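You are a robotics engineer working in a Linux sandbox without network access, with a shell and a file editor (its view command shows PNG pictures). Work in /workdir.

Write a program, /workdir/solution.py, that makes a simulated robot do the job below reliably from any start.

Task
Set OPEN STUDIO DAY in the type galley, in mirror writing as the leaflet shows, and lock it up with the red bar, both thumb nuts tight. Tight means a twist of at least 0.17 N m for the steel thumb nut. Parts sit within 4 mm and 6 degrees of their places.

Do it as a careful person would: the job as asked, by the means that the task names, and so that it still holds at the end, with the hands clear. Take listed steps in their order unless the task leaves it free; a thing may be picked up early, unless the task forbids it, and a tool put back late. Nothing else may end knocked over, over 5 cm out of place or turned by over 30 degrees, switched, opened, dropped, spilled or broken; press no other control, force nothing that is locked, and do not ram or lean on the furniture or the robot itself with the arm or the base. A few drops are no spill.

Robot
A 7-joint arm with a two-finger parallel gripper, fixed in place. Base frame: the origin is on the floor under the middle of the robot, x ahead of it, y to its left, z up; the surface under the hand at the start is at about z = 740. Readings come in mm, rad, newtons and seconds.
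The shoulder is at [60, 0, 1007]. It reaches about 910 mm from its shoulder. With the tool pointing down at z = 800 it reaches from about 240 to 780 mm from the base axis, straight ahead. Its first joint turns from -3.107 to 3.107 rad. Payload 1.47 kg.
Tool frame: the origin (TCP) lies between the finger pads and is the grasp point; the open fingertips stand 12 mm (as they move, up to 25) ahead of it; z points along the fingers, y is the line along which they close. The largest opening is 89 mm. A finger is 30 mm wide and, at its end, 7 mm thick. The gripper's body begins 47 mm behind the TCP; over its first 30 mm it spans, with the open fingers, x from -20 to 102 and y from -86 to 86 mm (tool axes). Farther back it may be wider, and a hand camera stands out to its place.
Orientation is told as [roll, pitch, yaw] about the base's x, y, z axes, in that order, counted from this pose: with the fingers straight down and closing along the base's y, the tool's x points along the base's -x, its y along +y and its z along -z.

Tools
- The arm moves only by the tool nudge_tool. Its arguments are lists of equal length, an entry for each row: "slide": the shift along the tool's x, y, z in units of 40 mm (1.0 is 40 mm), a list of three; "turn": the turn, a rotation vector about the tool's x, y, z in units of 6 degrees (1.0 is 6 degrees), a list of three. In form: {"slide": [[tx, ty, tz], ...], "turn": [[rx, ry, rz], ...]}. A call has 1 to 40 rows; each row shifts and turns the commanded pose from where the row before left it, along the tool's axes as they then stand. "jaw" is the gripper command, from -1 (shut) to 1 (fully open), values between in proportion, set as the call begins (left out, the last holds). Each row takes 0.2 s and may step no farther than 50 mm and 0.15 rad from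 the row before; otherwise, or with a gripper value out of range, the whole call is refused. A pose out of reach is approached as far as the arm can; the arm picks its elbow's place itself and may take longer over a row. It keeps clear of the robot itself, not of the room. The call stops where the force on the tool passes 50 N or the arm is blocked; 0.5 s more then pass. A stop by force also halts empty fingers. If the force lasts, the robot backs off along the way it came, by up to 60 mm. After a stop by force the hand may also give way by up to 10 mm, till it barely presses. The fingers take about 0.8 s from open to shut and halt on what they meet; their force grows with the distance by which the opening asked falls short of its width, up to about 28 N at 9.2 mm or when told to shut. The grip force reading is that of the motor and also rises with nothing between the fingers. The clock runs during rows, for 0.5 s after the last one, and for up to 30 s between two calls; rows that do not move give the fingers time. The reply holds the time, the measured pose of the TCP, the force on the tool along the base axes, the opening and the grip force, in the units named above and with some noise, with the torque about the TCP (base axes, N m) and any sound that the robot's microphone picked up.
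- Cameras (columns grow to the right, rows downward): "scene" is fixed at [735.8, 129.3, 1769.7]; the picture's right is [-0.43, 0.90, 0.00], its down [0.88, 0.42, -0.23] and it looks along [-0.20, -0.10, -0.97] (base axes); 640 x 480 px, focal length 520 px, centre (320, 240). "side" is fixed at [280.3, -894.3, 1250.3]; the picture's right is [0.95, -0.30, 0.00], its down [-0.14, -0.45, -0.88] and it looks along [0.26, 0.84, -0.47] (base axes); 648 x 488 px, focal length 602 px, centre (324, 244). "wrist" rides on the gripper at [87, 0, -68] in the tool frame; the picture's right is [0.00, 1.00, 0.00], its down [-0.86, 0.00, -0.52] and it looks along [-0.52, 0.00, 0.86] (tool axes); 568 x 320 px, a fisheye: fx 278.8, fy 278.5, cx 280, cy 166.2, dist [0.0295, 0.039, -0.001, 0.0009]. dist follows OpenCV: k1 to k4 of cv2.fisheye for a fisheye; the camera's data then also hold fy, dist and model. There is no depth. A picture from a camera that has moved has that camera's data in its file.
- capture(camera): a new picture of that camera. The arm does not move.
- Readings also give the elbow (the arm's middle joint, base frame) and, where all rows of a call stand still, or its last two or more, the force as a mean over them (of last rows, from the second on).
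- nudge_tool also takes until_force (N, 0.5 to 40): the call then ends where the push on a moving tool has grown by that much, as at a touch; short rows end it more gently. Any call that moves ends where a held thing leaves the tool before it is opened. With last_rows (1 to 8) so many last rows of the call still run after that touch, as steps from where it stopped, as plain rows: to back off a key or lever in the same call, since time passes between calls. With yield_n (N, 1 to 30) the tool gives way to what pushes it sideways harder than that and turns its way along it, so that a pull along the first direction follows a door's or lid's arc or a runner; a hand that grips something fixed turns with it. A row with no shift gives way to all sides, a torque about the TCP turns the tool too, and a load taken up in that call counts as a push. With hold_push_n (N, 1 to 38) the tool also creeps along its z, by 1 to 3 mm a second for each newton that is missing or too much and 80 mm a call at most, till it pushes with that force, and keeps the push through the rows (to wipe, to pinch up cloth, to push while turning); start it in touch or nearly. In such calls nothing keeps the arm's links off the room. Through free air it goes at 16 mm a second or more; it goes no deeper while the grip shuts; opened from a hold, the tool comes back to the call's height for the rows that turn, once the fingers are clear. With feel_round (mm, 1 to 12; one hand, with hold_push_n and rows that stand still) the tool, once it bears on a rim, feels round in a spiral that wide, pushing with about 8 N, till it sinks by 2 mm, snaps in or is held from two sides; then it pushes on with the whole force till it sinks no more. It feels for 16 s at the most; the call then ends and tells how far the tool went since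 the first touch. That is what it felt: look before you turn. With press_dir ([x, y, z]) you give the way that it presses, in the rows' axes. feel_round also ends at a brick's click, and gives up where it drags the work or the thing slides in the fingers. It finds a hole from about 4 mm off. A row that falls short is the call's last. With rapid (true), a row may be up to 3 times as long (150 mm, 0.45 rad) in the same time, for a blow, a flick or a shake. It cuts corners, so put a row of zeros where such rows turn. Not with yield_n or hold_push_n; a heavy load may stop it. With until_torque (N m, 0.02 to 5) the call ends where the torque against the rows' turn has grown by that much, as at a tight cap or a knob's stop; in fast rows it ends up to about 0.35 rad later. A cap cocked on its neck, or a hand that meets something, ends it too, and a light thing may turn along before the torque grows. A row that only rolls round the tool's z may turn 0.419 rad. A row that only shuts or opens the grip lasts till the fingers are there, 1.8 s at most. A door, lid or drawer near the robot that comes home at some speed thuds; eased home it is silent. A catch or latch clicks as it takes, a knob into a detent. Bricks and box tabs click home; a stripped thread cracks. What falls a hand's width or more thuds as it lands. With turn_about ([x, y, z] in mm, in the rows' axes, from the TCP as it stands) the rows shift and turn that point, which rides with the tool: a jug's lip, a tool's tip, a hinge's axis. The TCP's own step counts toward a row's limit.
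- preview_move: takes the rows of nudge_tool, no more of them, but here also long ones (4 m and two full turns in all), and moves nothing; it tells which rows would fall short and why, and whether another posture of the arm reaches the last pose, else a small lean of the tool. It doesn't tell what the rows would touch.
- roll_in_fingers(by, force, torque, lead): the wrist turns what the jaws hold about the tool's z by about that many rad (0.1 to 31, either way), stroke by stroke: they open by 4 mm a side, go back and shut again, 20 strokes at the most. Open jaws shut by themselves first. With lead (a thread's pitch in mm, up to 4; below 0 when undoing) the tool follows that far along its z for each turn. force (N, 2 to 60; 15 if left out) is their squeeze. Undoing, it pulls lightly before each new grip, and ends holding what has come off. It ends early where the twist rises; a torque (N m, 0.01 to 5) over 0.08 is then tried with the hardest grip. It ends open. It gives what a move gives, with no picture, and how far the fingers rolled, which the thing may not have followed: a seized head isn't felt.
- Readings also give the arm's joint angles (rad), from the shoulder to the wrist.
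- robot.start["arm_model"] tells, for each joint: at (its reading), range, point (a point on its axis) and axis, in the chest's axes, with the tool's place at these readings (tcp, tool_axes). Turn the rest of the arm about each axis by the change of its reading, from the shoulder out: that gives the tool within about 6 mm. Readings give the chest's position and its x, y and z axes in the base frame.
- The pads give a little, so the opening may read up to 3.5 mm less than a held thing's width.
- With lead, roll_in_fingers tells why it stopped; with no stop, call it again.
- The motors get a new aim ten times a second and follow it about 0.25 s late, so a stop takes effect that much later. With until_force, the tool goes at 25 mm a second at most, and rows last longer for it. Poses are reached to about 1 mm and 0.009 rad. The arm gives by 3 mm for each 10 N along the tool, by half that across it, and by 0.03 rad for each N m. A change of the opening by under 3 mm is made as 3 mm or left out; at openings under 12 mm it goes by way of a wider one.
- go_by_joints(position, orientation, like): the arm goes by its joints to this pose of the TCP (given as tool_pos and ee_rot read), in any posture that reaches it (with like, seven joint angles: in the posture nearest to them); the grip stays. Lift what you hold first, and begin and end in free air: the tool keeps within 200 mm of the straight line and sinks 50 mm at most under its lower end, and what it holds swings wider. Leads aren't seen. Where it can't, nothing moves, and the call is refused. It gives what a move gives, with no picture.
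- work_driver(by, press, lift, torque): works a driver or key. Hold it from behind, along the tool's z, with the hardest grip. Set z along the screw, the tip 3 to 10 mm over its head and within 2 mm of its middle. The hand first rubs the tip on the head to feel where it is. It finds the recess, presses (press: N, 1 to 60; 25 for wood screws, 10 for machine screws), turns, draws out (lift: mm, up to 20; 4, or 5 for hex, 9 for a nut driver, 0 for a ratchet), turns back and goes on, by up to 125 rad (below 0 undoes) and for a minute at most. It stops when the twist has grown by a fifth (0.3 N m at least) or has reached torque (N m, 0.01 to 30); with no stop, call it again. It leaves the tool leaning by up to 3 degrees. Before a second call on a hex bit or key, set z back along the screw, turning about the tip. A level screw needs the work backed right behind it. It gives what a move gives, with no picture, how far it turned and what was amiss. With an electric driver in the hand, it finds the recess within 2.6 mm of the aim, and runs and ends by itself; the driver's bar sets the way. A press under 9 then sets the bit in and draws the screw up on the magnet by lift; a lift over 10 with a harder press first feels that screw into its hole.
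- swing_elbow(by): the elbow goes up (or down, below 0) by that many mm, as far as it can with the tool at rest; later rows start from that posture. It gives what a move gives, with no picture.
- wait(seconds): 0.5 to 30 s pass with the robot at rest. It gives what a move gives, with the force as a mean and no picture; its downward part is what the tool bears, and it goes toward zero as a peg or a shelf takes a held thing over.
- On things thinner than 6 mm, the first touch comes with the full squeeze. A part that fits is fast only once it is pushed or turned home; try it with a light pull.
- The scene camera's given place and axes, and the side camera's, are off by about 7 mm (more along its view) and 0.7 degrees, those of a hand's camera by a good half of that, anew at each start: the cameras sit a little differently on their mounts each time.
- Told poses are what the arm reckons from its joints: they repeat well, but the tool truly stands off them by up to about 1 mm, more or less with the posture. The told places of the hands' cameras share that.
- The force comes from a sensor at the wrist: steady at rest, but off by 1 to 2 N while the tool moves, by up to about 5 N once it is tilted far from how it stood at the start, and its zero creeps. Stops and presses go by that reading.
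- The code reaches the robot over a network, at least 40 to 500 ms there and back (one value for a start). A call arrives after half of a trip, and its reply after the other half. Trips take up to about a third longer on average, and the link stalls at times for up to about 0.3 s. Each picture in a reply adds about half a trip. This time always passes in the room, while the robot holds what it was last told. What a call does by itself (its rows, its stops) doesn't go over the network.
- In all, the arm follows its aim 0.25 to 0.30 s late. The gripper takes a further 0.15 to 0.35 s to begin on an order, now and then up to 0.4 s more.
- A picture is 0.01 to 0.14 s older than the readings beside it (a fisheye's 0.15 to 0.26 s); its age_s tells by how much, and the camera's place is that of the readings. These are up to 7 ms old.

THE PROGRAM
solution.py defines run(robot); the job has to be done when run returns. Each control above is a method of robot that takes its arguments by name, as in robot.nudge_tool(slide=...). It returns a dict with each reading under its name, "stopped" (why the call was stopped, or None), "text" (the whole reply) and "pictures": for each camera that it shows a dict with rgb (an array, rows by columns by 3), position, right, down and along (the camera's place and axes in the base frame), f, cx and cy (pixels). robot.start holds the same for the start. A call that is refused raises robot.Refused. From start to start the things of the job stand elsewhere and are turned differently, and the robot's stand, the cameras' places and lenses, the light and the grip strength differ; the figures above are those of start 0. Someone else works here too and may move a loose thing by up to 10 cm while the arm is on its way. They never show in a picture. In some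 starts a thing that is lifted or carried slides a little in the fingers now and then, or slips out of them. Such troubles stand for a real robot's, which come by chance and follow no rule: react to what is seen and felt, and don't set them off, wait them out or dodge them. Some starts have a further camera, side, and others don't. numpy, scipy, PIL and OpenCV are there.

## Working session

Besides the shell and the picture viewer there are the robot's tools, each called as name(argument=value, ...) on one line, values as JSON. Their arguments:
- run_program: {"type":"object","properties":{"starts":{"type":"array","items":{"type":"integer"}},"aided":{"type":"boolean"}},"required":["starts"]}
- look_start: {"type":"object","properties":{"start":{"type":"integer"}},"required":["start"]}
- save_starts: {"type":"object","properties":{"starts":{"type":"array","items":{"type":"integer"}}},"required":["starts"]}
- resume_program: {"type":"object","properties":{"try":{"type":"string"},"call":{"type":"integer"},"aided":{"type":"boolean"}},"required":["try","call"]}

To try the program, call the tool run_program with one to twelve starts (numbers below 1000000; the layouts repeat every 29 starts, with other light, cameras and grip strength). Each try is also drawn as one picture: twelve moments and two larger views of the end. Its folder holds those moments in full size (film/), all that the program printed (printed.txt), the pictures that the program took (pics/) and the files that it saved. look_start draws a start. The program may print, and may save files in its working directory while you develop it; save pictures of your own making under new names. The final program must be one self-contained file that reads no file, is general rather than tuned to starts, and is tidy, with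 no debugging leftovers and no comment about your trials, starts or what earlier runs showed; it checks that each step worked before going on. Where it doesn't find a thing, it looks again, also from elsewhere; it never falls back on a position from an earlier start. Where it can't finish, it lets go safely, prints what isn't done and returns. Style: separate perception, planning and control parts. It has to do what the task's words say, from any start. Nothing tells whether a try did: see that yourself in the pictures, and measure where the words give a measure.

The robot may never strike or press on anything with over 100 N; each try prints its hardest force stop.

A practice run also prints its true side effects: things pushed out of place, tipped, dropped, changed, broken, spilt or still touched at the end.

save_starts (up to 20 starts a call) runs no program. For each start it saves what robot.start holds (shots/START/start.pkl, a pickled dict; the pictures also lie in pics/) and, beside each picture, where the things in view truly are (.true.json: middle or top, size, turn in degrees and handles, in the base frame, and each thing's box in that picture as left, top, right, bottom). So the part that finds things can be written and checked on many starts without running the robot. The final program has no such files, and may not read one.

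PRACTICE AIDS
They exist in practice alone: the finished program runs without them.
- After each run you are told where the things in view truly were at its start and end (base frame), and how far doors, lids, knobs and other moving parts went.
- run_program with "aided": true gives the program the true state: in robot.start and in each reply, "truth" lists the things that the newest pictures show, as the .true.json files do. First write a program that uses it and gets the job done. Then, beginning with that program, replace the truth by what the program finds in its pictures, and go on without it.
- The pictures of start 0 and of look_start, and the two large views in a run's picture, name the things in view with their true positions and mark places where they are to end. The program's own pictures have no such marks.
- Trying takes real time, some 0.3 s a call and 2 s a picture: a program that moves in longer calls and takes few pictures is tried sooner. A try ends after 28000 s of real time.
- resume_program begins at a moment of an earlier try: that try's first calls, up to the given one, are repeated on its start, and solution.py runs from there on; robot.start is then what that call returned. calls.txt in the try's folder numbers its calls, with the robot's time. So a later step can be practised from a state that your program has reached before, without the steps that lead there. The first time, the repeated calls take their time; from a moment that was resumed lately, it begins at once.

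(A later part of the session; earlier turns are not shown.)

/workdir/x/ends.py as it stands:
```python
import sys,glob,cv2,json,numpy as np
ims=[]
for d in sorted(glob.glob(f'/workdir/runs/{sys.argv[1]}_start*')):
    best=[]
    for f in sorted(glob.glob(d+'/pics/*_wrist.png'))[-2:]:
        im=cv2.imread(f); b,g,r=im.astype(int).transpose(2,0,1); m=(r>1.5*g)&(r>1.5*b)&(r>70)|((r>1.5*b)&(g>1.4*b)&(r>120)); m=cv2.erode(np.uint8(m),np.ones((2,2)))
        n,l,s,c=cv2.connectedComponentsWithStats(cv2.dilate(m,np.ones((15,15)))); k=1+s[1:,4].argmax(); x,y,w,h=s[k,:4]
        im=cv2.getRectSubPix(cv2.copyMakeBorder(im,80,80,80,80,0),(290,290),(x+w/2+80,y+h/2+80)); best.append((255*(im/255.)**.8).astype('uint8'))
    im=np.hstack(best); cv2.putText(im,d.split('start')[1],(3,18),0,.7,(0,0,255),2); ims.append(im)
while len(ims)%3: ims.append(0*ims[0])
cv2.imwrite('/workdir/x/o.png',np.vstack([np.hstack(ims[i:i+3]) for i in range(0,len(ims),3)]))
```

run_program(starts=[263,272,276,278,279,280,282,284,285,286,287,289])

```text
start 263: the program ran to its end; ended at 1552 s after 636 calls; force stops 0; side effects: none; picture: runs/037_start263/film.png
truly, at the start (base frame, mm): type galley middle [488.0, 209.0, 753.0], turned 46.0 degrees; wood letter o sort middle [371.0, 372.0, 761.0], turned 87.0 degrees; wood letter p sort middle [148.0, 417.0, 761.0], turned -101.0 degrees; wood letter e sort middle [462.0, 450.0, 761.0], turned 22.0 degrees; wood letter n sort middle [302.0, 394.0, 761.0], turned 121.0 degrees; narrow spacing quad middle [672.0, 132.0, 757.0], turned -42.0 degrees; wood reglet middle [252.0, 301.0, 757.0], turned -72.0 degrees; wood letter s sort middle [240.0, 506.0, 761.0], turned 45.0 degrees; wood letter t sort middle [404.0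, 584.0, 757.0], turned -167.0 degrees; wood letter u sort middle [407.0, 474.0, 761.0], turned -29.0 degrees; wood letter d sort middle [333.0, 548.0, 761.0], turned 68.0 degrees; wood letter i sort middle [869.0, 178.0, 752.0], turned -104.0 degrees; wood letter o sort middle [695.0, 207.0, 761.0], turned -39.0 degrees; wood reglet middle [675.0, 11.0, 757.0], turned -42.0 degrees; wood letter d sort middle [745.0, 168.0, 761.0], turned 48.0 degrees; wood letter a sort middle [303.0, 617.0, 761.0], turned -101.0 degrees
truly, at the end (base frame, mm): type galley middle [486.0, 208.0, 753.0], turned 46.0 degrees; wood letter o sort middle [486.0, 298.0, 758.0], turned 46.0 degrees; wood letter p sort middle [465.0, 277.0, 758.0], turned 46.0 degrees; wood letter e sort middle [448.0, 258.0, 758.0], turned 46.0 degrees; wood letter n sort middle [428.0, 238.0, 758.0], turned 46.0 degrees; narrow spacing quad middle [401.0, 211.0, 754.0], turned 46.0 degrees; wood reglet middle [461.0, 234.0, 754.0], turned -134.0 degrees; wood letter s sort middle [525.0, 263.0, 758.0], turned 46.0 degrees; wood letter t sort middle [507.0, 243.0, 758.0], turned 46.0 degrees; wood letter u sort middle [488.0, 224.0, 758.0], turned 46.0 degrees; wood letter d sort middle [467.0, 203.0, 758.0], turned 46.0 degrees; wood letter i sort middle [452.0, 187.0, 758.0], turned -134.0 degrees; wood letter o sort middle [436.0, 170.0, 758.0], turned 46.0 degrees; wood reglet middle [498.0, 197.0, 754.0], turned 46.0 degrees; wood letter d sort middle [562.0, 225.0, 758.0], turned 46.0 degrees; wood letter a sort middle [540.0, 202.0, 758.0], turned 46.0 degrees
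The forme is set and locked up.

start 272: the program ran to its end; ended at 2062 s after 968 calls; force stops 0; side effects: none; picture: runs/037_start272/film.png
truly, at the start (base frame, mm): type galley middle [568.0, -62.0, 753.0], turned -176.0 degrees; wood letter o sort middle [695.0, 115.0, 761.0], turned 78.0 degrees; wood letter p sort middle [514.0, 284.0, 761.0], turned -138.0 degrees; wood letter e sort middle [755.0, 147.0, 761.0], turned -173.0 degrees; wood letter n sort middle [583.0, 119.0, 761.0], turned 10.0 degrees; narrow spacing quad middle [673.0, -205.0, 757.0], turned -6.0 degrees; wood reglet middle [492.0, 165.0, 757.0], turned -79.0 degrees; wood letter s sort middle [637.0, 347.0, 761.0], turned -6.0 degrees; wood letter t sort middle [644.0, 167.0, 761.0], turned -174.0 degrees; wood letter u sort middle [570.0, 396.0, 757.0], turned 87.0 degrees; wood letter d sort middle [692.0, 363.0, 761.0], turned 126.0 degrees; wood letter i sort middle [764.0, -412.0, 761.0], turned 157.0 degrees; wood letter o sort middle [726.0, -218.0, 761.0], turned 4.0 degrees; wood reglet middle [589.0, -266.0, 757.0], turned 97.0 degrees; wood letter d sort middle [833.0, -304.0, 752.0], turned 60.0 degrees; wood letter a sort middle [668.0, 278.0, 761.0], turned -94.0 degrees
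truly, at the end (base frame, mm): type galley middle [568.0, -63.0, 753.0], turned -176.0 degrees; wood letter o sort middle [508.0, -129.0, 758.0], turned 4.0 degrees; wood letter p sort middle [537.0, -127.0, 758.0], turned -176.0 degrees; wood letter e sort middle [563.0, -125.0, 758.0], turned -176.0 degrees; wood letter n sort middle [591.0, -124.0, 758.0], turned 4.0 degrees; narrow spacing quad middle [629.0, -121.0, 754.0], turned 4.0 degrees; wood reglet middle [571.0, -99.0, 754.0], turned -176.0 degrees; wood letter s sort middle [502.0, -76.0, 758.0], turned 4.0 degrees; wood letter t sort middle [529.0, -75.0, 758.0], turned -176.0 degrees; wood letter u sort middle [556.0, -73.0, 758.0], turned -176.0 degrees; wood letter d sort middle [586.0, -71.0, 758.0], turned -176.0 degrees; wood letter i sort middle [608.0, -70.0, 758.0], turned -176.0 degrees; wood letter o sort middle [631.0, -68.0, 758.0], turned 4.0 degrees; wood reglet middle [567.0, -46.0, 754.0], turned -176.0 degrees; wood letter d sort middle [500.0, -24.0, 758.0], turned -176.0 degrees; wood letter a sort middle [532.0, -22.0, 758.0], turned -176.0 degrees
Setback: the O slipped out.
Setback: the U slipped out.
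Setback: the D slipped out.
Setback: the red bar does not go over the studs.
The forme is set and locked up.

start 276: the program ran to its end; ended at 1295 s after 620 calls; force stops 0; side effects: none; picture: runs/037_start276/film.png
truly, at the start (base frame, mm): type galley middle [591.0, 13.0, 753.0], turned -90.0 degrees; wood letter o sort middle [553.0, 204.0, 761.0], turned 145.0 degrees; wood letter p sort middle [635.0, 290.0, 761.0], turned -19.0 degrees; wood letter e sort middle [542.0, 260.0, 761.0], turned -90.0 degrees; wood letter n sort middle [423.0, 146.0, 758.0], turned -11.0 degrees; narrow spacing quad middle [618.0, -182.0, 757.0], turned -87.0 degrees; wood reglet middle [465.0, 265.0, 757.0], turned -90.0 degrees; wood letter s sort middle [495.0, 422.0, 761.0], turned 97.0 degrees; wood letter t sort middle [620.0, 211.0, 761.0], turned 140.0 degrees; wood letter u sort middle [687.0, 182.0, 761.0], turned -179.0 degrees; wood letter d sort middle [563.0, 379.0, 761.0], turned 91.0 degrees; wood letter i sort middle [749.0, -369.0, 757.0], turned 59.0 degrees; wood letter o sort middle [712.0, -140.0, 761.0], turned -115.0 degrees; wood reglet middle [569.0, -240.0, 757.0], turned -87.0 degrees; wood letter d sort middle [721.0, -258.0, 761.0], turned 73.0 degrees; wood letter a sort middle [663.0, 379.0, 761.0], turned 101.0 degrees
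truly, at the end (base frame, mm): type galley middle [591.0, 13.0, 753.0], turned -91.0 degrees; wood letter o sort middle [653.0, -52.0, 758.0], turned -90.0 degrees; wood letter p sort middle [653.0, -22.0, 758.0], turned -90.0 degrees; wood letter e sort middle [653.0, 3.0, 758.0], turned -90.0 degrees; wood letter n sort middle [654.0, 32.0, 758.0], turned 90.0 degrees; narrow spacing quad middle [654.0, 70.0, 754.0], turned -90.0 degrees; wood reglet middle [627.0, 13.0, 754.0], turned -90.0 degrees; wood letter s sort middle [600.0, -53.0, 758.0], turned 90.0 degrees; wood letter t sort middle [600.0, -26.0, 758.0], turned -90.0 degrees; wood letter u sort middle [601.0, 1.0, 758.0], turned -90.0 degrees; wood letter d sort middle [601.0, 30.0, 758.0], turned -90.0 degrees; wood letter i sort middle [601.0, 52.0, 758.0], turned -90.0 degrees; wood letter o sort middle [601.0, 76.0, 758.0], turned -90.0 degrees; wood reglet middle [574.0, 14.0, 754.0], turned -90.0 degrees; wood letter d sort middle [547.0, -52.0, 758.0], turned -90.0 degrees; wood letter a sort middle [548.0, -20.0, 758.0], turned -90.0 degrees
Setback: the I is not where it was.
The forme is set and locked up.

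start 278: the program ran to its end; ended at 1502 s after 632 calls; force stops 0; side effects: none; picture: runs/037_start278/film.png
truly, at the start (base frame, mm): type galley middle [509.0, -131.0, 753.0], turned -6.0 degrees; wood letter o sort middle [446.0, 297.0, 757.0], turned 94.0 degrees; wood letter p sort middle [594.0, 178.0, 761.0], turned -93.0 degrees; wood letter e sort middle [426.0, 33.0, 761.0], turned 176.0 degrees; wood letter n sort middle [500.0, 54.0, 761.0], turned -70.0 degrees; narrow spacing quad middle [503.0, -329.0, 757.0], turned -3.0 degrees; wood reglet middle [311.0, 67.0, 748.0], turned 88.0 degrees; wood letter s sort middle [388.0, 237.0, 761.0], turned -142.0 degrees; wood letter t sort middle [634.0, 121.0, 761.0], turned 70.0 degrees; wood letter u sort middle [579.0, 34.0, 761.0], turned -113.0 degrees; wood letter d sort middle [607.0, 235.0, 761.0], turned 122.0 degrees; wood letter i sort middle [661.0, -465.0, 752.0], turned 21.0 degrees; wood letter o sort middle [624.0, -291.0, 761.0], turned -86.0 degrees; wood reglet middle [441.0, -346.0, 757.0], turned 80.0 degrees; wood letter d sort middle [594.0, -393.0, 761.0], turned -87.0 degrees; wood letter a sort middle [518.0, 178.0, 761.0], turned -94.0 degrees
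truly, at the end (base frame, mm): type galley middle [508.0, -131.0, 753.0], turned -6.0 degrees; wood letter o sort middle [579.0, -76.0, 758.0], turned -6.0 degrees; wood letter p sort middle [549.0, -73.0, 758.0], turned -6.0 degrees; wood letter e sort middle [524.0, -70.0, 758.0], turned -6.0 degrees; wood letter n sort middle [496.0, -67.0, 758.0], turned -6.0 degrees; narrow spacing quad middle [458.0, -63.0, 754.0], turned -6.0 degrees; wood reglet middle [511.0, -95.0, 754.0], turned 174.0 degrees; wood letter s sort middle [575.0, -128.0, 758.0], turned 174.0 degrees; wood letter t sort middle [548.0, -125.0, 758.0], turned -6.0 degrees; wood letter u sort middle [521.0, -123.0, 758.0], turned -6.0 degrees; wood letter d sort middle [492.0, -119.0, 758.0], turned -6.0 degrees; wood letter i sort middle [470.0, -117.0, 758.0], turned -6.0 degrees; wood letter o sort middle [447.0, -115.0, 758.0], turned -6.0 degrees; wood reglet middle [506.0, -147.0, 754.0], turned 174.0 degrees; wood letter d sort middle [569.0, -181.0, 758.0], turned -6.0 degrees; wood letter a sort middle [537.0, -177.0, 758.0], turned -6.0 degrees
Setback: the D is not where it was.
The forme is set and locked up.

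start 279: the program ran to its end; ended at 1481 s after 662 calls; force stops 0; side effects: none; picture: runs/037_start279/film.png
truly, at the start (base frame, mm): type galley middle [615.0, -90.0, 753.0], turned -90.0 degrees; wood letter o sort middle [608.0, 70.0, 761.0], turned -158.0 degrees; wood letter p sort middle [501.0, 320.0, 761.0], turned -151.0 degrees; wood letter e sort middle [600.0, 349.0, 757.0], turned -10.0 degrees; wood letter n sort middle [535.0, 73.0, 761.0], turned 70.0 degrees; narrow spacing quad middle [608.0, -253.0, 757.0], turned -124.0 degrees; wood reglet middle [465.0, 165.0, 757.0], turned -90.0 degrees; wood letter s sort middle [547.0, 230.0, 761.0], turned -30.0 degrees; wood letter t sort middle [634.0, 151.0, 761.0], turned -161.0 degrees; wood letter u sort middle [413.0, 247.0, 758.0], turned -136.0 degrees; wood letter d sort middle [648.0, 291.0, 761.0], turned -8.0 degrees; wood letter i sort middle [733.0, -411.0, 761.0], turned -166.0 degrees; wood letter o sort middle [734.0, -273.0, 761.0], turned 17.0 degrees; wood reglet middle [545.0, -335.0, 757.0], turned -90.0 degrees; wood letter d sort middle [694.0, -343.0, 761.0], turned -87.0 degrees; wood letter a sort middle [709.0, 291.0, 761.0], turned 157.0 degrees
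truly, at the end (base frame, mm): type galley middle [614.0, -90.0, 753.0], turned -90.0 degrees; wood letter o sort middle [677.0, -154.0, 758.0], turned -90.0 degrees; wood letter p sort middle [677.0, -124.0, 758.0], turned -90.0 degrees; wood letter e sort middle [677.0, -99.0, 758.0], turned -90.0 degrees; wood letter n sort middle [677.0, -70.0, 758.0], turned 90.0 degrees; narrow spacing quad middle [677.0, -32.0, 754.0], turned -90.0 degrees; wood reglet middle [650.0, -91.0, 754.0], turned -90.0 degrees; wood letter s sort middle [624.0, -156.0, 758.0], turned -90.0 degrees; wood letter t sort middle [624.0, -129.0, 758.0], turned -90.0 degrees; wood letter u sort middle [624.0, -102.0, 758.0], turned -90.0 degrees; wood letter d sort middle [624.0, -72.0, 758.0], turned -90.0 degrees; wood letter i sort middle [624.0, -50.0, 758.0], turned 90.0 degrees; wood letter o sort middle [624.0, -27.0, 758.0], turned 90.0 degrees; wood reglet middle [598.0, -90.0, 754.0], turned -90.0 degrees; wood letter d sort middle [571.0, -155.0, 758.0], turned -90.0 degrees; wood letter a sort middle [571.0, -123.0, 758.0], turned -90.0 degrees
The forme is set and locked up.

start 280: the program ran to its end; ended at 1639 s after 698 calls; force stops 0; side effects: none; picture: runs/037_start280/film.png
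truly, at the start (base frame, mm): type galley middle [517.0, -46.0, 753.0], turned -88.0 degrees; wood letter o sort middle [571.0, 114.0, 761.0], turned -153.0 degrees; wood letter p sort middle [597.0, 258.0, 761.0], turned 167.0 degrees; wood letter e sort middle [547.0, 197.0, 761.0], turned -127.0 degrees; wood letter n sort middle [505.0, 128.0, 761.0], turned -160.0 degrees; narrow spacing quad middle [355.0, -115.0, 748.0], turned 97.0 degrees; wood reglet middle [361.0, 88.0, 746.0], turned 3.0 degrees; wood letter s sort middle [462.0, 325.0, 761.0], turned 106.0 degrees; wood letter t sort middle [637.0, 148.0, 761.0], turned -54.0 degrees; wood letter u sort middle [500.0, 394.0, 756.0], turned 90.0 degrees; wood letter d sort middle [638.0, 352.0, 761.0], turned -23.0 degrees; wood letter i sort middle [756.0, -342.0, 752.0], turned -128.0 degrees; wood letter o sort middle [552.0, -215.0, 761.0], turned -39.0 degrees; wood reglet middle [451.0, -286.0, 757.0], turned -89.0 degrees; wood letter d sort middle [600.0, -291.0, 761.0], turned -86.0 degrees; wood letter a sort middle [343.0, 363.0, 761.0], turned 14.0 degrees
truly, at the end (base frame, mm): type galley middle [517.0, -46.0, 753.0], turned -88.0 degrees; wood letter o sort middle [581.0, -108.0, 758.0], turned 92.0 degrees; wood letter p sort middle [580.0, -79.0, 758.0], turned -88.0 degrees; wood letter e sort middle [579.0, -53.0, 758.0], turned -88.0 degrees; wood letter n sort middle [578.0, -25.0, 758.0], turned 92.0 degrees; narrow spacing quad middle [577.0, 13.0, 754.0], turned 92.0 degrees; wood reglet middle [553.0, -45.0, 754.0], turned -88.0 degrees; wood letter s sort middle [528.0, -112.0, 758.0], turned 92.0 degrees; wood letter t sort middle [528.0, -85.0, 758.0], turned -88.0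 degrees; wood letter u sort middle [527.0, -58.0, 758.0], turned -88.0 degrees; wood letter d sort middle [526.0, -28.0, 758.0], turned -88.0 degrees; wood letter i sort middle [525.0, -6.0, 758.0], turned 92.0 degrees; wood letter o sort middle [524.0, 17.0, 758.0], turned -88.0 degrees; wood reglet middle [500.0, -47.0, 754.0], turned -88.0 degrees; wood letter d sort middle [476.0, -112.0, 758.0], turned -88.0 degrees; wood letter a sort middle [475.0, -80.0, 758.0], turned -88.0 degrees
Setback: the O is not where it was.
Setback: the reglet slipped out.
Setback: the A slipped out.
The forme is set and locked up.

start 282: the program ran to its end; ended at 1453 s after 687 calls; force stops 0; side effects: none; picture: runs/037_start282/film.png
truly, at the start (base frame, mm): type galley middle [557.0, -7.0, 753.0], turned 87.0 degrees; wood letter o sort middle [495.0, 438.0, 761.0], turned 100.0 degrees; wood letter p sort middle [705.0, 340.0, 761.0], turned -92.0 degrees; wood letter e sort middle [576.0, 243.0, 761.0], turned -42.0 degrees; wood letter n sort middle [518.0, 222.0, 761.0], turned -168.0 degrees; narrow spacing quad middle [618.0, -182.0, 757.0], turned -87.0 degrees; wood reglet middle [422.0, 199.0, 754.0], turned 115.0 degrees; wood letter s sort middle [629.0, 407.0, 761.0], turned -95.0 degrees; wood letter t sort middle [575.0, 180.0, 761.0], turned 119.0 degrees; wood letter u sort middle [716.0, 203.0, 761.0], turned -162.0 degrees; wood letter d sort middle [705.0, 408.0, 761.0], turned -85.0 degrees; wood letter i sort middle [704.0, -372.0, 761.0], turned -145.0 degrees; wood letter o sort middle [712.0, -146.0, 761.0], turned 62.0 degrees; wood reglet middle [545.0, -235.0, 757.0], turned -90.0 degrees; wood letter d sort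 middle [764.0, -263.0, 755.0], turned -1.0 degrees; wood letter a sort middle [568.0, 423.0, 761.0], turned 77.0 degrees
truly, at the end (base frame, mm): type galley middle [556.0, -7.0, 753.0], turned 87.0 degrees; wood letter o sort middle [497.0, 60.0, 758.0], turned 87.0 degrees; wood letter p sort middle [495.0, 31.0, 758.0], turned 87.0 degrees; wood letter e sort middle [494.0, 5.0, 758.0], turned 87.0 degrees; wood letter n sort middle [493.0, -23.0, 758.0], turned 87.0 degrees; narrow spacing quad middle [491.0, -61.0, 754.0], turned -93.0 degrees; wood reglet middle [520.0, -4.0, 754.0], turned 87.0 degrees; wood letter s sort middle [549.0, 60.0, 758.0], turned -93.0 degrees; wood letter t sort middle [548.0, 33.0, 758.0], turned 87.0 degrees; wood letter u sort middle [547.0, 6.0, 758.0], turned 87.0 degrees; wood letter d sort middle [545.0, -24.0, 758.0], turned 87.0 degrees; wood letter i sort middle [544.0, -46.0, 758.0], turned 87.0 degrees; wood letter o sort middle [543.0, -69.0, 758.0], turned 87.0 degrees; wood reglet middle [572.0, -8.0, 754.0], turned -93.0 degrees; wood letter d sort middle [602.0, 56.0, 758.0], turned 87.0 degrees; wood letter a sort middle [600.0, 24.0, 758.0], turned 87.0 degrees
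The forme is set and locked up.

start 284: the program ran to its end; ended at 1770 s after 701 calls; force stops 0; side effects: none; picture: runs/037_start284/film.png
truly, at the start (base frame, mm): type galley middle [615.0, -40.0, 753.0], turned -90.0 degrees; wood letter o sort middle [696.0, 401.0, 756.0], turned -93.0 degrees; wood letter p sort middle [711.0, 237.0, 761.0], turned 120.0 degrees; wood letter e sort middle [412.0, 176.0, 757.0], turned -129.0 degrees; wood letter n sort middle [542.0, 166.0, 761.0], turned -130.0 degrees; narrow spacing quad middle [456.0, -97.0, 748.0], turned 73.0 degrees; wood reglet middle [465.0, 215.0, 757.0], turned -90.0 degrees; wood letter s sort middle [607.0, 374.0, 761.0], turned -49.0 degrees; wood letter t sort middle [691.0, 140.0, 761.0], turned 32.0 degrees; wood letter u sort middle [610.0, 125.0, 761.0], turned -118.0 degrees; wood letter d sort middle [694.0, 346.0, 761.0], turned -86.0 degrees; wood letter i sort middle [733.0, -390.0, 757.0], turned -130.0 degrees; wood letter o sort middle [694.0, -308.0, 761.0], turned -71.0 degrees; wood reglet middle [530.0, -289.0, 757.0], turned -90.0 degrees; wood letter d sort middle [749.0, -182.0, 752.0], turned -156.0 degrees; wood letter a sort middle [647.0, 284.0, 761.0], turned 67.0 degrees
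truly, at the end (base frame, mm): type galley middle [615.0, -40.0, 753.0], turned -90.0 degrees; wood letter o sort middle [677.0, -104.0, 758.0], turned -90.0 degrees; wood letter p sort middle [677.0, -74.0, 758.0], turned -90.0 degrees; wood letter e sort middle [677.0, -49.0, 758.0], turned -90.0 degrees; wood letter n sort middle [677.0, -20.0, 758.0], turned -90.0 degrees; narrow spacing quad middle [677.0, 17.0, 754.0], turned 90.0 degrees; wood reglet middle [651.0, -39.0, 754.0], turned -90.0 degrees; wood letter s sort middle [624.0, -106.0, 758.0], turned -90.0 degrees; wood letter t sort middle [624.0, -79.0, 758.0], turned -90.0 degrees; wood letter u sort middle [624.0, -52.0, 758.0], turned -90.0 degrees; wood letter d sort middle [624.0, -22.0, 758.0], turned -90.0 degrees; wood letter i sort middle [624.0, 0.0, 758.0], turned -90.0 degrees; wood letter o sort middle [624.0, 23.0, 758.0], turned -90.0 degrees; wood reglet middle [598.0, -39.0, 754.0], turned -90.0 degrees; wood letter d sort middle [572.0, -105.0, 758.0], turned -90.0 degrees; wood letter a sort middle [572.0, -73.0, 758.0], turned -90.0 degrees
Setback: the S slipped out.
Setback: the wide quad slipped out.
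The forme is set and locked up.

start 285: the program ran to its end; ended at 1103 s after 575 calls; force stops 0; side effects: none; picture: runs/037_start285/film.png
truly, at the start (base frame, mm): type galley middle [565.0, -40.0, 753.0], turned -90.0 degrees; wood letter o sort middle [394.0, 181.0, 761.0], turned -6.0 degrees; wood letter p sort middle [576.0, 285.0, 761.0], turned 47.0 degrees; wood letter e sort middle [651.0, 139.0, 761.0], turned 25.0 degrees; wood letter n sort middle [464.0, 167.0, 761.0], turned -30.0 degrees; narrow spacing quad middle [550.0, -221.0, 757.0], turned -101.0 degrees; wood reglet middle [411.0, 88.0, 746.0], turned -179.0 degrees; wood letter s sort middle [594.0, 352.0, 761.0], turned 130.0 degrees; wood letter t sort middle [651.0, 213.0, 761.0], turned 57.0 degrees; wood letter u sort middle [567.0, 165.0, 761.0], turned 153.0 degrees; wood letter d sort middle [675.0, 360.0, 761.0], turned -55.0 degrees; wood letter i sort middle [732.0, -342.0, 752.0], turned -37.0 degrees; wood letter o sort middle [638.0, -254.0, 761.0], turned 158.0 degrees; wood reglet middle [471.0, -246.0, 757.0], turned -89.0 degrees; wood letter d sort middle [667.0, -313.0, 761.0], turned 3.0 degrees; wood letter a sort middle [460.0, 338.0, 761.0], turned 79.0 degrees
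truly, at the end (base frame, mm): type galley middle [565.0, -40.0, 753.0], turned -90.0 degrees; wood letter o sort middle [627.0, -104.0, 758.0], turned -90.0 degrees; wood letter p sort middle [627.0, -74.0, 758.0], turned -90.0 degrees; wood letter e sort middle [627.0, -49.0, 758.0], turned -90.0 degrees; wood letter n sort middle [627.0, -20.0, 758.0], turned -90.0 degrees; narrow spacing quad middle [627.0, 17.0, 754.0], turned -90.0 degrees; wood reglet middle [601.0, -39.0, 754.0], turned -90.0 degrees; wood letter s sort middle [574.0, -106.0, 758.0], turned 90.0 degrees; wood letter t sort middle [574.0, -79.0, 758.0], turned -90.0 degrees; wood letter u sort middle [574.0, -52.0, 758.0], turned -90.0 degrees; wood letter d sort middle [574.0, -22.0, 758.0], turned -90.0 degrees; wood letter i sort middle [574.0, 0.0, 758.0], turned -90.0 degrees; wood letter o sort middle [574.0, 23.0, 758.0], turned 90.0 degrees; wood reglet middle [548.0, -41.0, 754.0], turned -90.0 degrees; wood letter d sort middle [522.0, -105.0, 758.0], turned -90.0 degrees; wood letter a sort middle [521.0, -73.0, 758.0], turned -90.0 degrees
Setback: the reglet slipped out.
Setback: the red bar slipped out.
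Setback: found no grip on the red bar.
Setback: found no grip on the red bar.
Setback: found no grip on the red bar.
Setback: found no grip on the red bar.
Setback: found no grip on the red bar.
Setback: found no grip on the red bar.
Setback: found no grip on the red bar.
Setback: found no grip on the red bar.
Setback: found no grip on the red bar.
Setback: found no grip on the red bar.
Not done: the red bar of line 6 is not set; the nut of line 7 is not set; the nut of line 7 is not set.

start 286: the program ran to its end; ended at 1736 s after 668 calls; force stops 0; side effects: none; picture: runs/037_start286/film.png
truly, at the start (base frame, mm): type galley middle [517.0, -40.0, 753.0], turned -88.0 degrees; wood letter o sort middle [632.0, 119.0, 761.0], turned 91.0 degrees; wood letter p sort middle [537.0, 355.0, 761.0], turned 139.0 degrees; wood letter e sort middle [448.0, 197.0, 761.0], turned 124.0 degrees; wood letter n sort middle [517.0, 208.0, 761.0], turned 53.0 degrees; narrow spacing quad middle [367.0, -165.0, 753.0], turned 175.0 degrees; wood reglet middle [388.0, 209.0, 757.0], turned -87.0 degrees; wood letter s sort middle [439.0, 369.0, 761.0], turned -12.0 degrees; wood letter t sort middle [539.0, 118.0, 761.0], turned 155.0 degrees; wood letter u sort middle [337.0, 180.0, 756.0], turned 8.0 degrees; wood letter d sort middle [609.0, 353.0, 761.0], turned -83.0 degrees; wood letter i sort middle [614.0, -405.0, 761.0], turned -62.0 degrees; wood letter o sort middle [620.0, -313.0, 761.0], turned -78.0 degrees; wood reglet middle [445.0, -285.0, 757.0], turned -90.0 degrees; wood letter d sort middle [684.0, -265.0, 752.0], turned 4.0 degrees; wood letter a sort middle [537.0, 280.0, 761.0], turned -90.0 degrees
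truly, at the end (base frame, mm): type galley middle [517.0, -40.0, 753.0], turned -88.0 degrees; wood letter o sort middle [582.0, -102.0, 758.0], turned 92.0 degrees; wood letter p sort middle [581.0, -72.0, 758.0], turned -88.0 degrees; wood letter e sort middle [580.0, -47.0, 758.0], turned -88.0 degrees; wood letter n sort middle [579.0, -18.0, 758.0], turned 92.0 degrees; narrow spacing quad middle [578.0, 20.0, 754.0], turned 92.0 degrees; wood reglet middle [553.0, -38.0, 754.0], turned -88.0 degrees; wood letter s sort middle [529.0, -105.0, 758.0], turned -88.0 degrees; wood letter t sort middle [528.0, -79.0, 758.0], turned -88.0 degrees; wood letter u sort middle [527.0, -51.0, 758.0], turned -88.0 degrees; wood letter d sort middle [526.0, -22.0, 758.0], turned -88.0 degrees; wood letter i sort middle [526.0, 0.0, 758.0], turned -88.0 degrees; wood letter o sort middle [525.0, 23.0, 758.0], turned -88.0 degrees; wood reglet middle [501.0, -40.0, 754.0], turned -88.0 degrees; wood letter d sort middle [476.0, -106.0, 758.0], turned -88.0 degrees; wood letter a sort middle [475.0, -74.0, 758.0], turned -88.0 degrees
Setback: the nut slipped out.
Setback: the nut is not where it was.
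The forme is set and locked up.

start 287: the program ran to its end; ended at 1363 s after 692 calls; force stops 0; side effects: none; picture: runs/037_start287/film.png
truly, at the start (base frame, mm): type galley middle [514.0, 10.0, 753.0], turned -90.0 degrees; wood letter o sort middle [524.0, 200.0, 761.0], turned -86.0 degrees; wood letter p sort middle [626.0, 353.0, 761.0], turned 2.0 degrees; wood letter e sort middle [300.0, 152.0, 752.0], turned 33.0 degrees; wood letter n sort middle [598.0, 181.0, 761.0], turned -60.0 degrees; narrow spacing quad middle [524.0, -167.0, 757.0], turned 84.0 degrees; wood reglet middle [380.0, 174.0, 757.0], turned 98.0 degrees; wood letter s sort middle [445.0, 318.0, 761.0], turned 97.0 degrees; wood letter t sort middle [610.0, 242.0, 761.0], turned -97.0 degrees; wood letter u sort middle [450.0, 183.0, 761.0], turned -99.0 degrees; wood letter d sort middle [584.0, 409.0, 761.0], turned -82.0 degrees; wood letter i sort middle [690.0, -360.0, 752.0], turned -24.0 degrees; wood letter o sort middle [607.0, -122.0, 757.0], turned -91.0 degrees; wood reglet middle [445.0, -235.0, 757.0], turned -90.0 degrees; wood letter d sort middle [588.0, -206.0, 761.0], turned -162.0 degrees; wood letter a sort middle [451.0, 378.0, 761.0], turned -74.0 degrees
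truly, at the end (base frame, mm): type galley middle [515.0, 10.0, 753.0], turned -90.0 degrees; wood letter o sort middle [577.0, -54.0, 758.0], turned -90.0 degrees; wood letter p sort middle [577.0, -24.0, 758.0], turned -90.0 degrees; wood letter e sort middle [577.0, 1.0, 758.0], turned -90.0 degrees; wood letter n sort middle [577.0, 30.0, 758.0], turned -90.0 degrees; narrow spacing quad middle [577.0, 68.0, 754.0], turned 90.0 degrees; wood reglet middle [551.0, 11.0, 754.0], turned 90.0 degrees; wood letter s sort middle [525.0, -56.0, 758.0], turned 90.0 degrees; wood letter t sort middle [525.0, -29.0, 758.0], turned -90.0 degrees; wood letter u sort middle [525.0, -2.0, 758.0], turned -90.0 degrees; wood letter d sort middle [525.0, 28.0, 758.0], turned -90.0 degrees; wood letter i sort middle [525.0, 50.0, 758.0], turned 90.0 degrees; wood letter o sort middle [525.0, 74.0, 758.0], turned -90.0 degrees; wood reglet middle [498.0, 11.0, 754.0], turned -90.0 degrees; wood letter d sort middle [472.0, -55.0, 758.0], turned -90.0 degrees; wood letter a sort middle [472.0, -23.0, 758.0], turned -90.0 degrees
The forme is set and locked up.

start 289: the program ran to its end; ended at 1499 s after 659 calls; force stops 0; side effects: none; picture: runs/037_start289/film.png
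truly, at the start (base frame, mm): type galley middle [521.0, -90.0, 753.0], turned -87.0 degrees; wood letter o sort middle [511.0, 128.0, 761.0], turned 69.0 degrees; wood letter p sort middle [626.0, 319.0, 761.0], turned 22.0 degrees; wood letter e sort middle [589.0, 67.0, 761.0], turned -4.0 degrees; wood letter n sort middle [393.0, 334.0, 761.0], turned 98.0 degrees; narrow spacing quad middle [373.0, -176.0, 748.0], turned 131.0 degrees; wood reglet middle [335.0, 149.0, 757.0], turned -125.0 degrees; wood letter s sort middle [312.0, 324.0, 756.0], turned -179.0 degrees; wood letter t sort middle [457.0, 66.0, 761.0], turned 148.0 degrees; wood letter u sort middle [575.0, 157.0, 761.0], turned -75.0 degrees; wood letter d sort middle [550.0, 294.0, 761.0], turned 107.0 degrees; wood letter i sort middle [594.0, -411.0, 761.0], turned -87.0 degrees; wood letter o sort middle [645.0, -279.0, 758.0], turned -73.0 degrees; wood reglet middle [445.0, -335.0, 757.0], turned -90.0 degrees; wood letter d sort middle [633.0, -342.0, 761.0], turned -87.0 degrees; wood letter a sort middle [518.0, 228.0, 761.0], turned -94.0 degrees
truly, at the end (base frame, mm): type galley middle [521.0, -90.0, 753.0], turned -87.0 degrees; wood letter o sort middle [587.0, -151.0, 758.0], turned 93.0 degrees; wood letter p sort middle [585.0, -122.0, 758.0], turned -87.0 degrees; wood letter e sort middle [584.0, -96.0, 758.0], turned -87.0 degrees; wood letter n sort middle [583.0, -68.0, 758.0], turned 93.0 degrees; narrow spacing quad middle [581.0, -30.0, 754.0], turned 93.0 degrees; wood reglet middle [557.0, -88.0, 754.0], turned -87.0 degrees; wood letter s sort middle [534.0, -156.0, 758.0], turned 93.0 degrees; wood letter t sort middle [533.0, -129.0, 758.0], turned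 -87.0 degrees; wood letter u sort middle [532.0, -102.0, 758.0], turned -87.0 degrees; wood letter d sort middle [530.0, -72.0, 758.0], turned -87.0 degrees; wood letter i sort middle [529.0, -50.0, 758.0], turned -87.0 degrees; wood letter o sort middle [528.0, -27.0, 758.0], turned 93.0 degrees; wood reglet middle [505.0, -91.0, 754.0], turned -87.0 degrees; wood letter d sort middle [481.0, -157.0, 758.0], turned -87.0 degrees; wood letter a sort middle [480.0, -125.0, 758.0], turned -87.0 degrees
The forme is set and locked up.
```

```bash
cd /workdir && python x/ends.py 037 && ls runs/037_start285/pics | grep png | tail -48 | tr '\n' ' '; python - <<'E'
import cv2,glob,numpy as np
f=sorted(glob.glob('/workdir/runs/037_start285/pics/*wrist.png'),key=lambda s:int(s.split('/')[-1].split('_')[0]))
ims=[cv2.imread(x) for x in f[-6:]]
cv2.imwrite('/workdir/x/o2.png',np.vstack([np.hstack(ims[:3]),np.hstack(ims[3:])]))
E
```

```text
448_wrist.png 457_wrist.png 460_wrist.png 467_wrist.png 475_wrist.png 479_wrist.png 486_wrist.png 494_wrist.png 528_wrist.png 531_wrist.png 539_wrist.png 541_wrist.png 543_wrist.png 545_wrist.png 547_wrist.png 550_wrist.png 553_wrist.png 560_wrist.png 568_wrist.png 570_wrist.png 572_wrist.png 575_wrist.png 577_wrist.png 579_wrist.png 581_wrist.png 583_wrist.png 585_wrist.png 587_wrist.png 589_wrist.png 591_wrist.png 593_wrist.png 596_wrist.png 598_wrist.png 600_wrist.png 602_wrist.png 604_wrist.png 606_wrist.png 608_wrist.png 610_wrist.png 612_wrist.png 615_wrist.png 617_wrist.png 619_wrist.png 621_wrist.png 623_wrist.png 625_wrist.png 627_wrist.png 629_wrist.png 
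```

View /workdir/x/o.png

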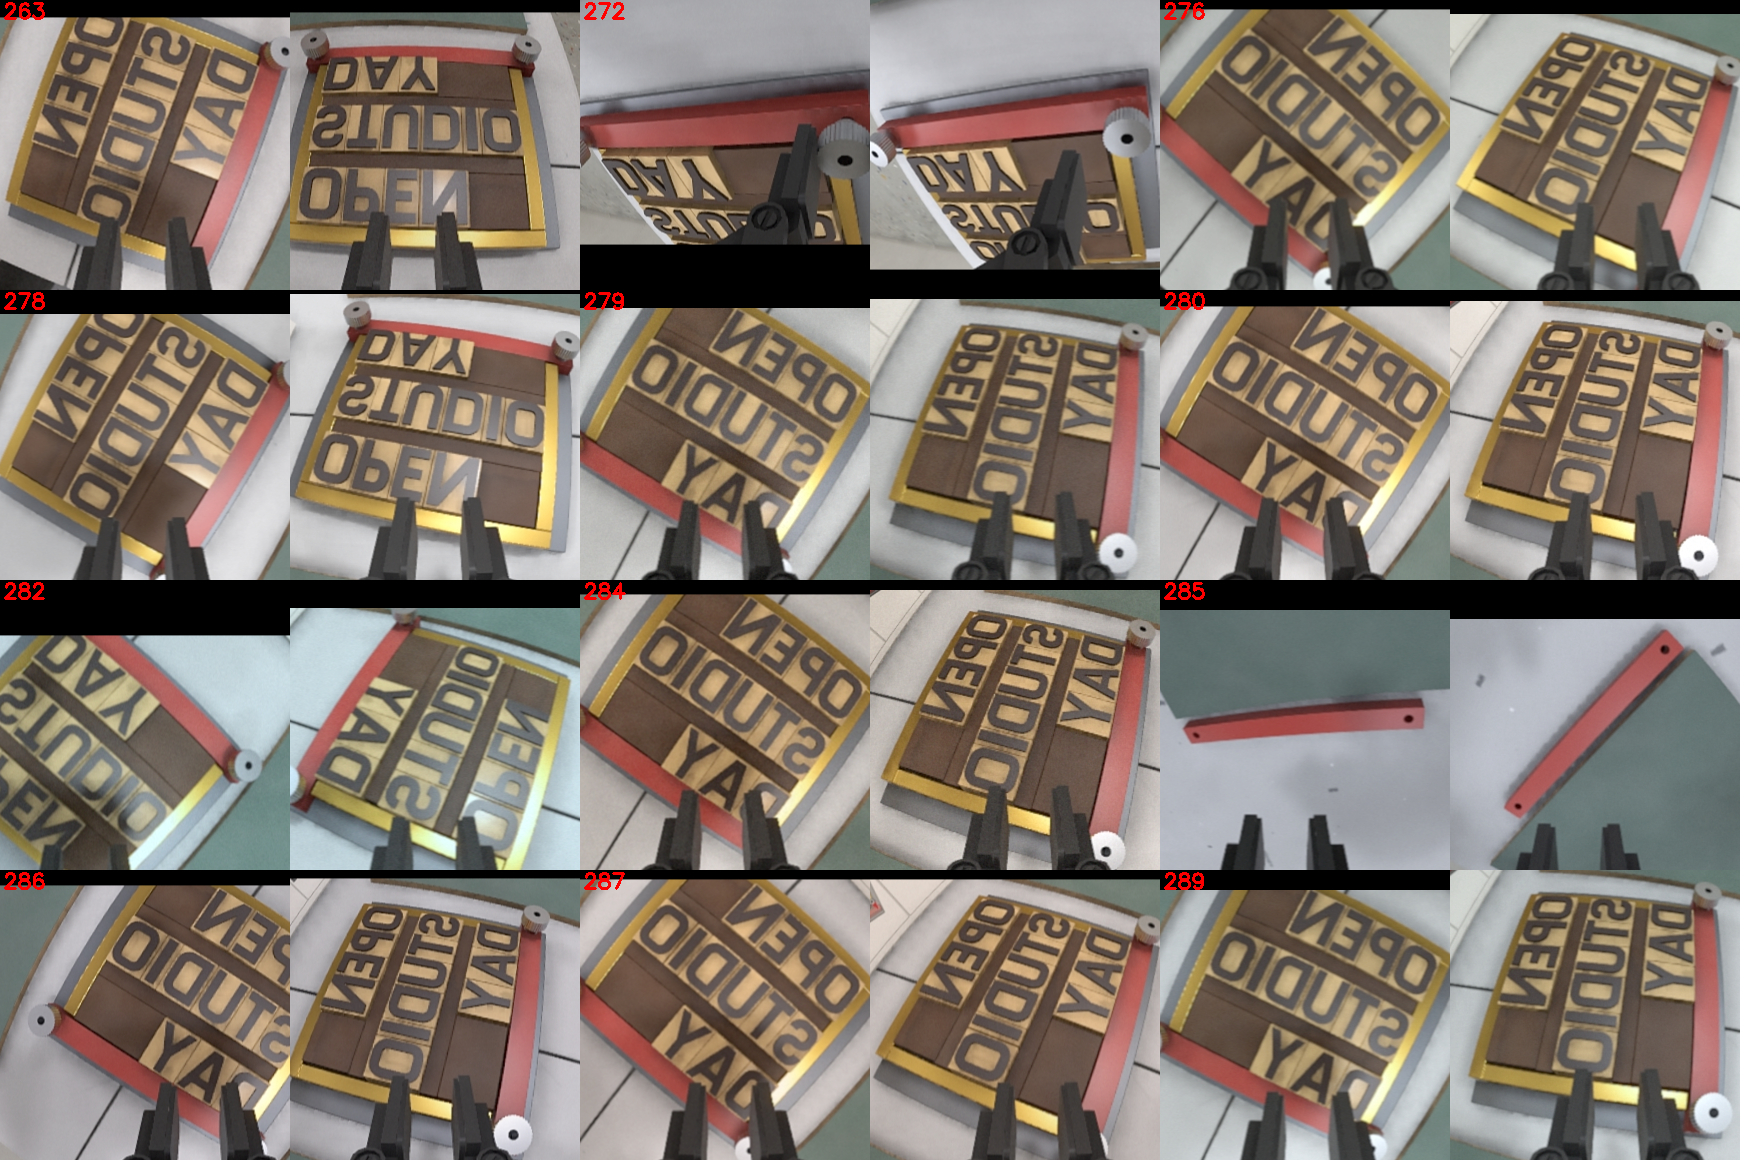

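View /workdir/x/o2.png

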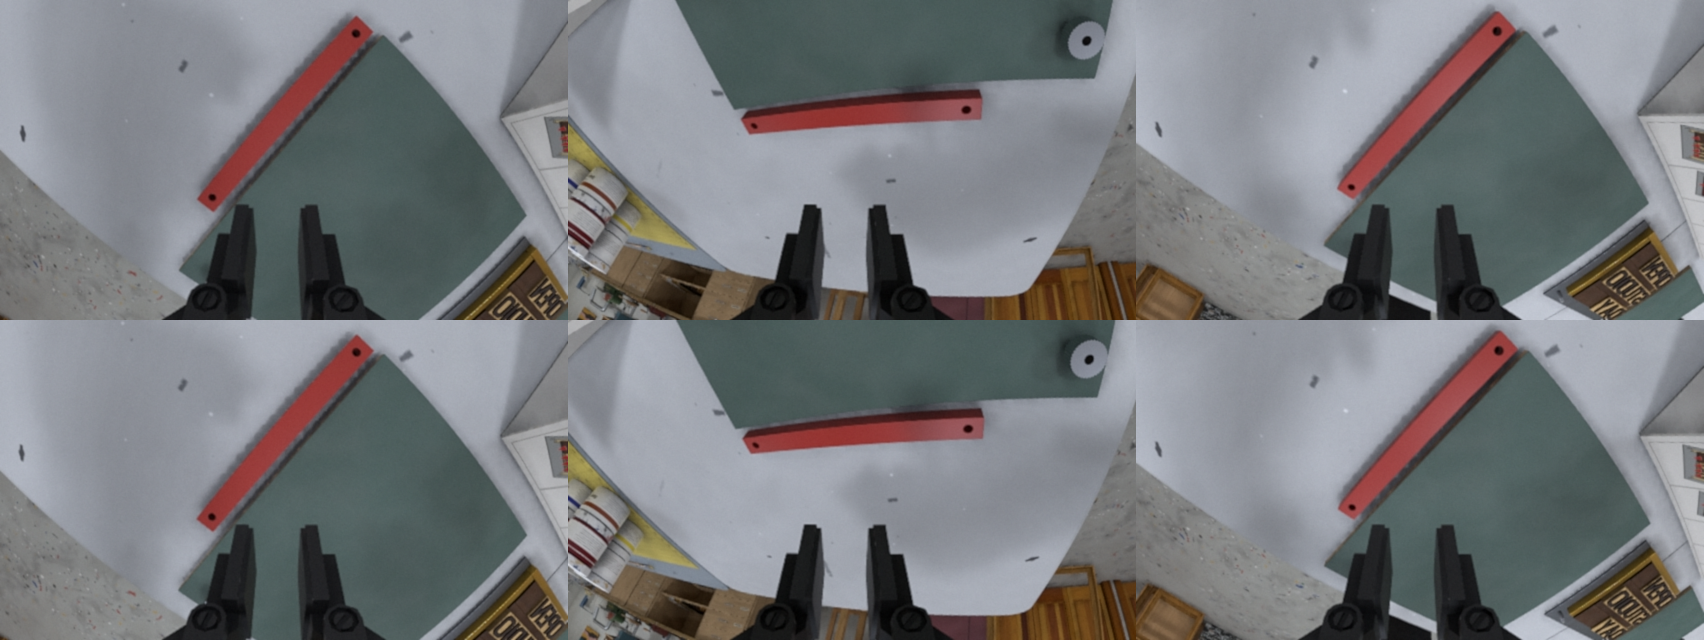

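```bash
cd /workdir && sed -n 478,545p runs/037_start285/calls.txt | awk '{printf "%s:%s:%s ",$1,$2,substr($4,1,3)}'; python - <<'E'
import cv2,glob,numpy as np
f=sorted(glob.glob('/workdir/runs/037_start285/pics/*wrist.png'),key=lambda s:int(s.split('/')[-1].split('_')[0]))
f=[x for x in f if 528<=int(x.split('/')[-1].split('_')[0])<=575]
ims=[]
for x in f[:12]:
    im=cv2.resize(cv2.imread(x),None,fx=.7,fy=.7,interpolation=cv2.INTER_AREA); cv2.putText(im,x.split('/')[-1][:3],(3,18),0,.6,(0,0,255),2); ims.append(im)
cv2.imwrite('/workdir/x/o2.png',np.vstack([np.hstack(ims[i:i+4]) for i in (0,4,8)]))
E
cat x/mkres.py; cat src/50_arm.py | sed -n '/def feel/,/def settle/p'; grep -n "MAT_THICKNESS\b" src/25_things.py
```

```text
478:859.5:nud 479:862.4:nud 480:862.5:cap 481:863.8:nud 482:866.6:nud 483:868.1:nud 484:869.5:nud 485:871.3:nud 486:872.6:nud 487:876.6:nud 488:876.7:cap 489:881.5:nud 490:881.6:cap 491:886.7:nud 492:886.8:cap 493:892.6:nud 494:892.7:cap 495:896.9:nud 496:897.0:cap 497:900.3:nud 498:900.4:cap 499:905.9:nud 500:907.4:nud 501:907.5:cap 502:908.8:nud 503:911.6:nud 504:913.1:nud 505:914.5:nud 506:919.7:nud 507:921.2:nud 508:921.3:cap 509:922.3:nud 510:923.7:nud 511:925.2:nud 512:926.6:nud 513:928.5:nud 514:930.0:nud 515:932.2:nud 516:932.3:cap 517:937.0:nud 518:937.2:cap 519:942.3:nud 520:942.4:cap 521:948.1:nud 522:948.2:cap 523:952.9:nud 524:953.0:cap 525:958.2:nud 526:958.3:cap 527:964.3:nud 528:964.4:cap 529:969.1:nud 530:969.2:cap 531:974.4:nud 532:974.5:cap 533:980.4:nud 534:980.5:cap 535:985.2:nud 536:985.3:cap 537:990.4:nud 538:990.5:cap 539:996.2:nud 540:996.3:cap 541:1001.0:nud 542:1001.2:cap 543:1006.3:nud 544:1006.4:cap 545:1011.7:nud # usage: mkres.py run view body.py  -> x/extra.py : restores the job's state and runs body(job)
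import sys,pickle,base64,zlib,cv2,numpy as np
run,n,body=sys.argv[1],int(sys.argv[2]),sys.argv[3]
d=pickle.load(open(f'/workdir/runs/{run}/v{n:03d}.pkl','rb')); k=int(run.split('start')[1])%29
st=pickle.load(open(f'/workdir/shots/{k}/start.pkl','rb'))
pic=dict(d['pic']); pic['rgb']=None
blob=dict(state=d['state'],balance=d['balance'],pic=pic,start={q:st[q] for q in ('arm_model','chest axes','chest position')})
open('/workdir/x/extra.py','w').write(f'''
import base64,zlib
_B=pickle.loads(zlib.decompress(base64.b64decode({base64.b64encode(zlib.compress(pickle.dumps(blob)))!r})))
def _restore(robot):
    r=_Robot(robot); r.start=dict(robot.start); r.start.update(_B['start'])
    pic=dict(_B['pic']); pic['rgb']=np.full((320,568,3),99,np.uint8); r.start['pictures']=dict(wrist=pic)
    j=Job(r); s=_B['state']; B=j.bench; cam=j.scout.camera; cam.balance=_B['balance']; cam.mount=Pose(*s['mount'])
    B.table=s['table']; B.frame=Pose(*s['frame']); B.mats=[Body(BOARD,Pose(R,p)) for _,R,p in s['mats']]
    B.galley=Body(GALLEY,Pose(*s['galley'][1:])); B.leaflet=Body(LEAFLET,Pose(*s['leaflet'][1:]))
    B.parts=[Part(SHAPES[nm],Pose(R,p),[],{{}},flat,None if k is None else SLOTS[k],inspected=True) for nm,R,p,flat,k in s['parts']]
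    for p in B.parts: p.readings={{p.name:Reading(p,1000,0.7,True)}}
    return j
def truths(j,word): return [t for t in j.robot.last.get('truth') or [] if word in t['name']]
{open(body).read()}
def run(robot):
    try: body(_restore(robot))
    except Exception: log('CRASH'); _L.write(traceback.format_exc()); _L.flush(); _print(traceback.format_exc()[-600:])
    log('DONE real',time.time()-_S['t'],'cpu',time.process_time())
''')
    def feel(self, goal, force, step=2.0):
        """Moves to the goal unless the tool touches something. True if it got there."""
        return self.follow(self.path(goal, step) + [goal], until_force=force)

    def settle(self, goal, points, force, within=0.45):
40:NOMINAL_TABLE, MAT_THICKNESS = 740.0, 9.0
95:BOARD = block("mat", (279.4, 309.2, MAT_THICKNESS), MAT, spacing=14.0)
```

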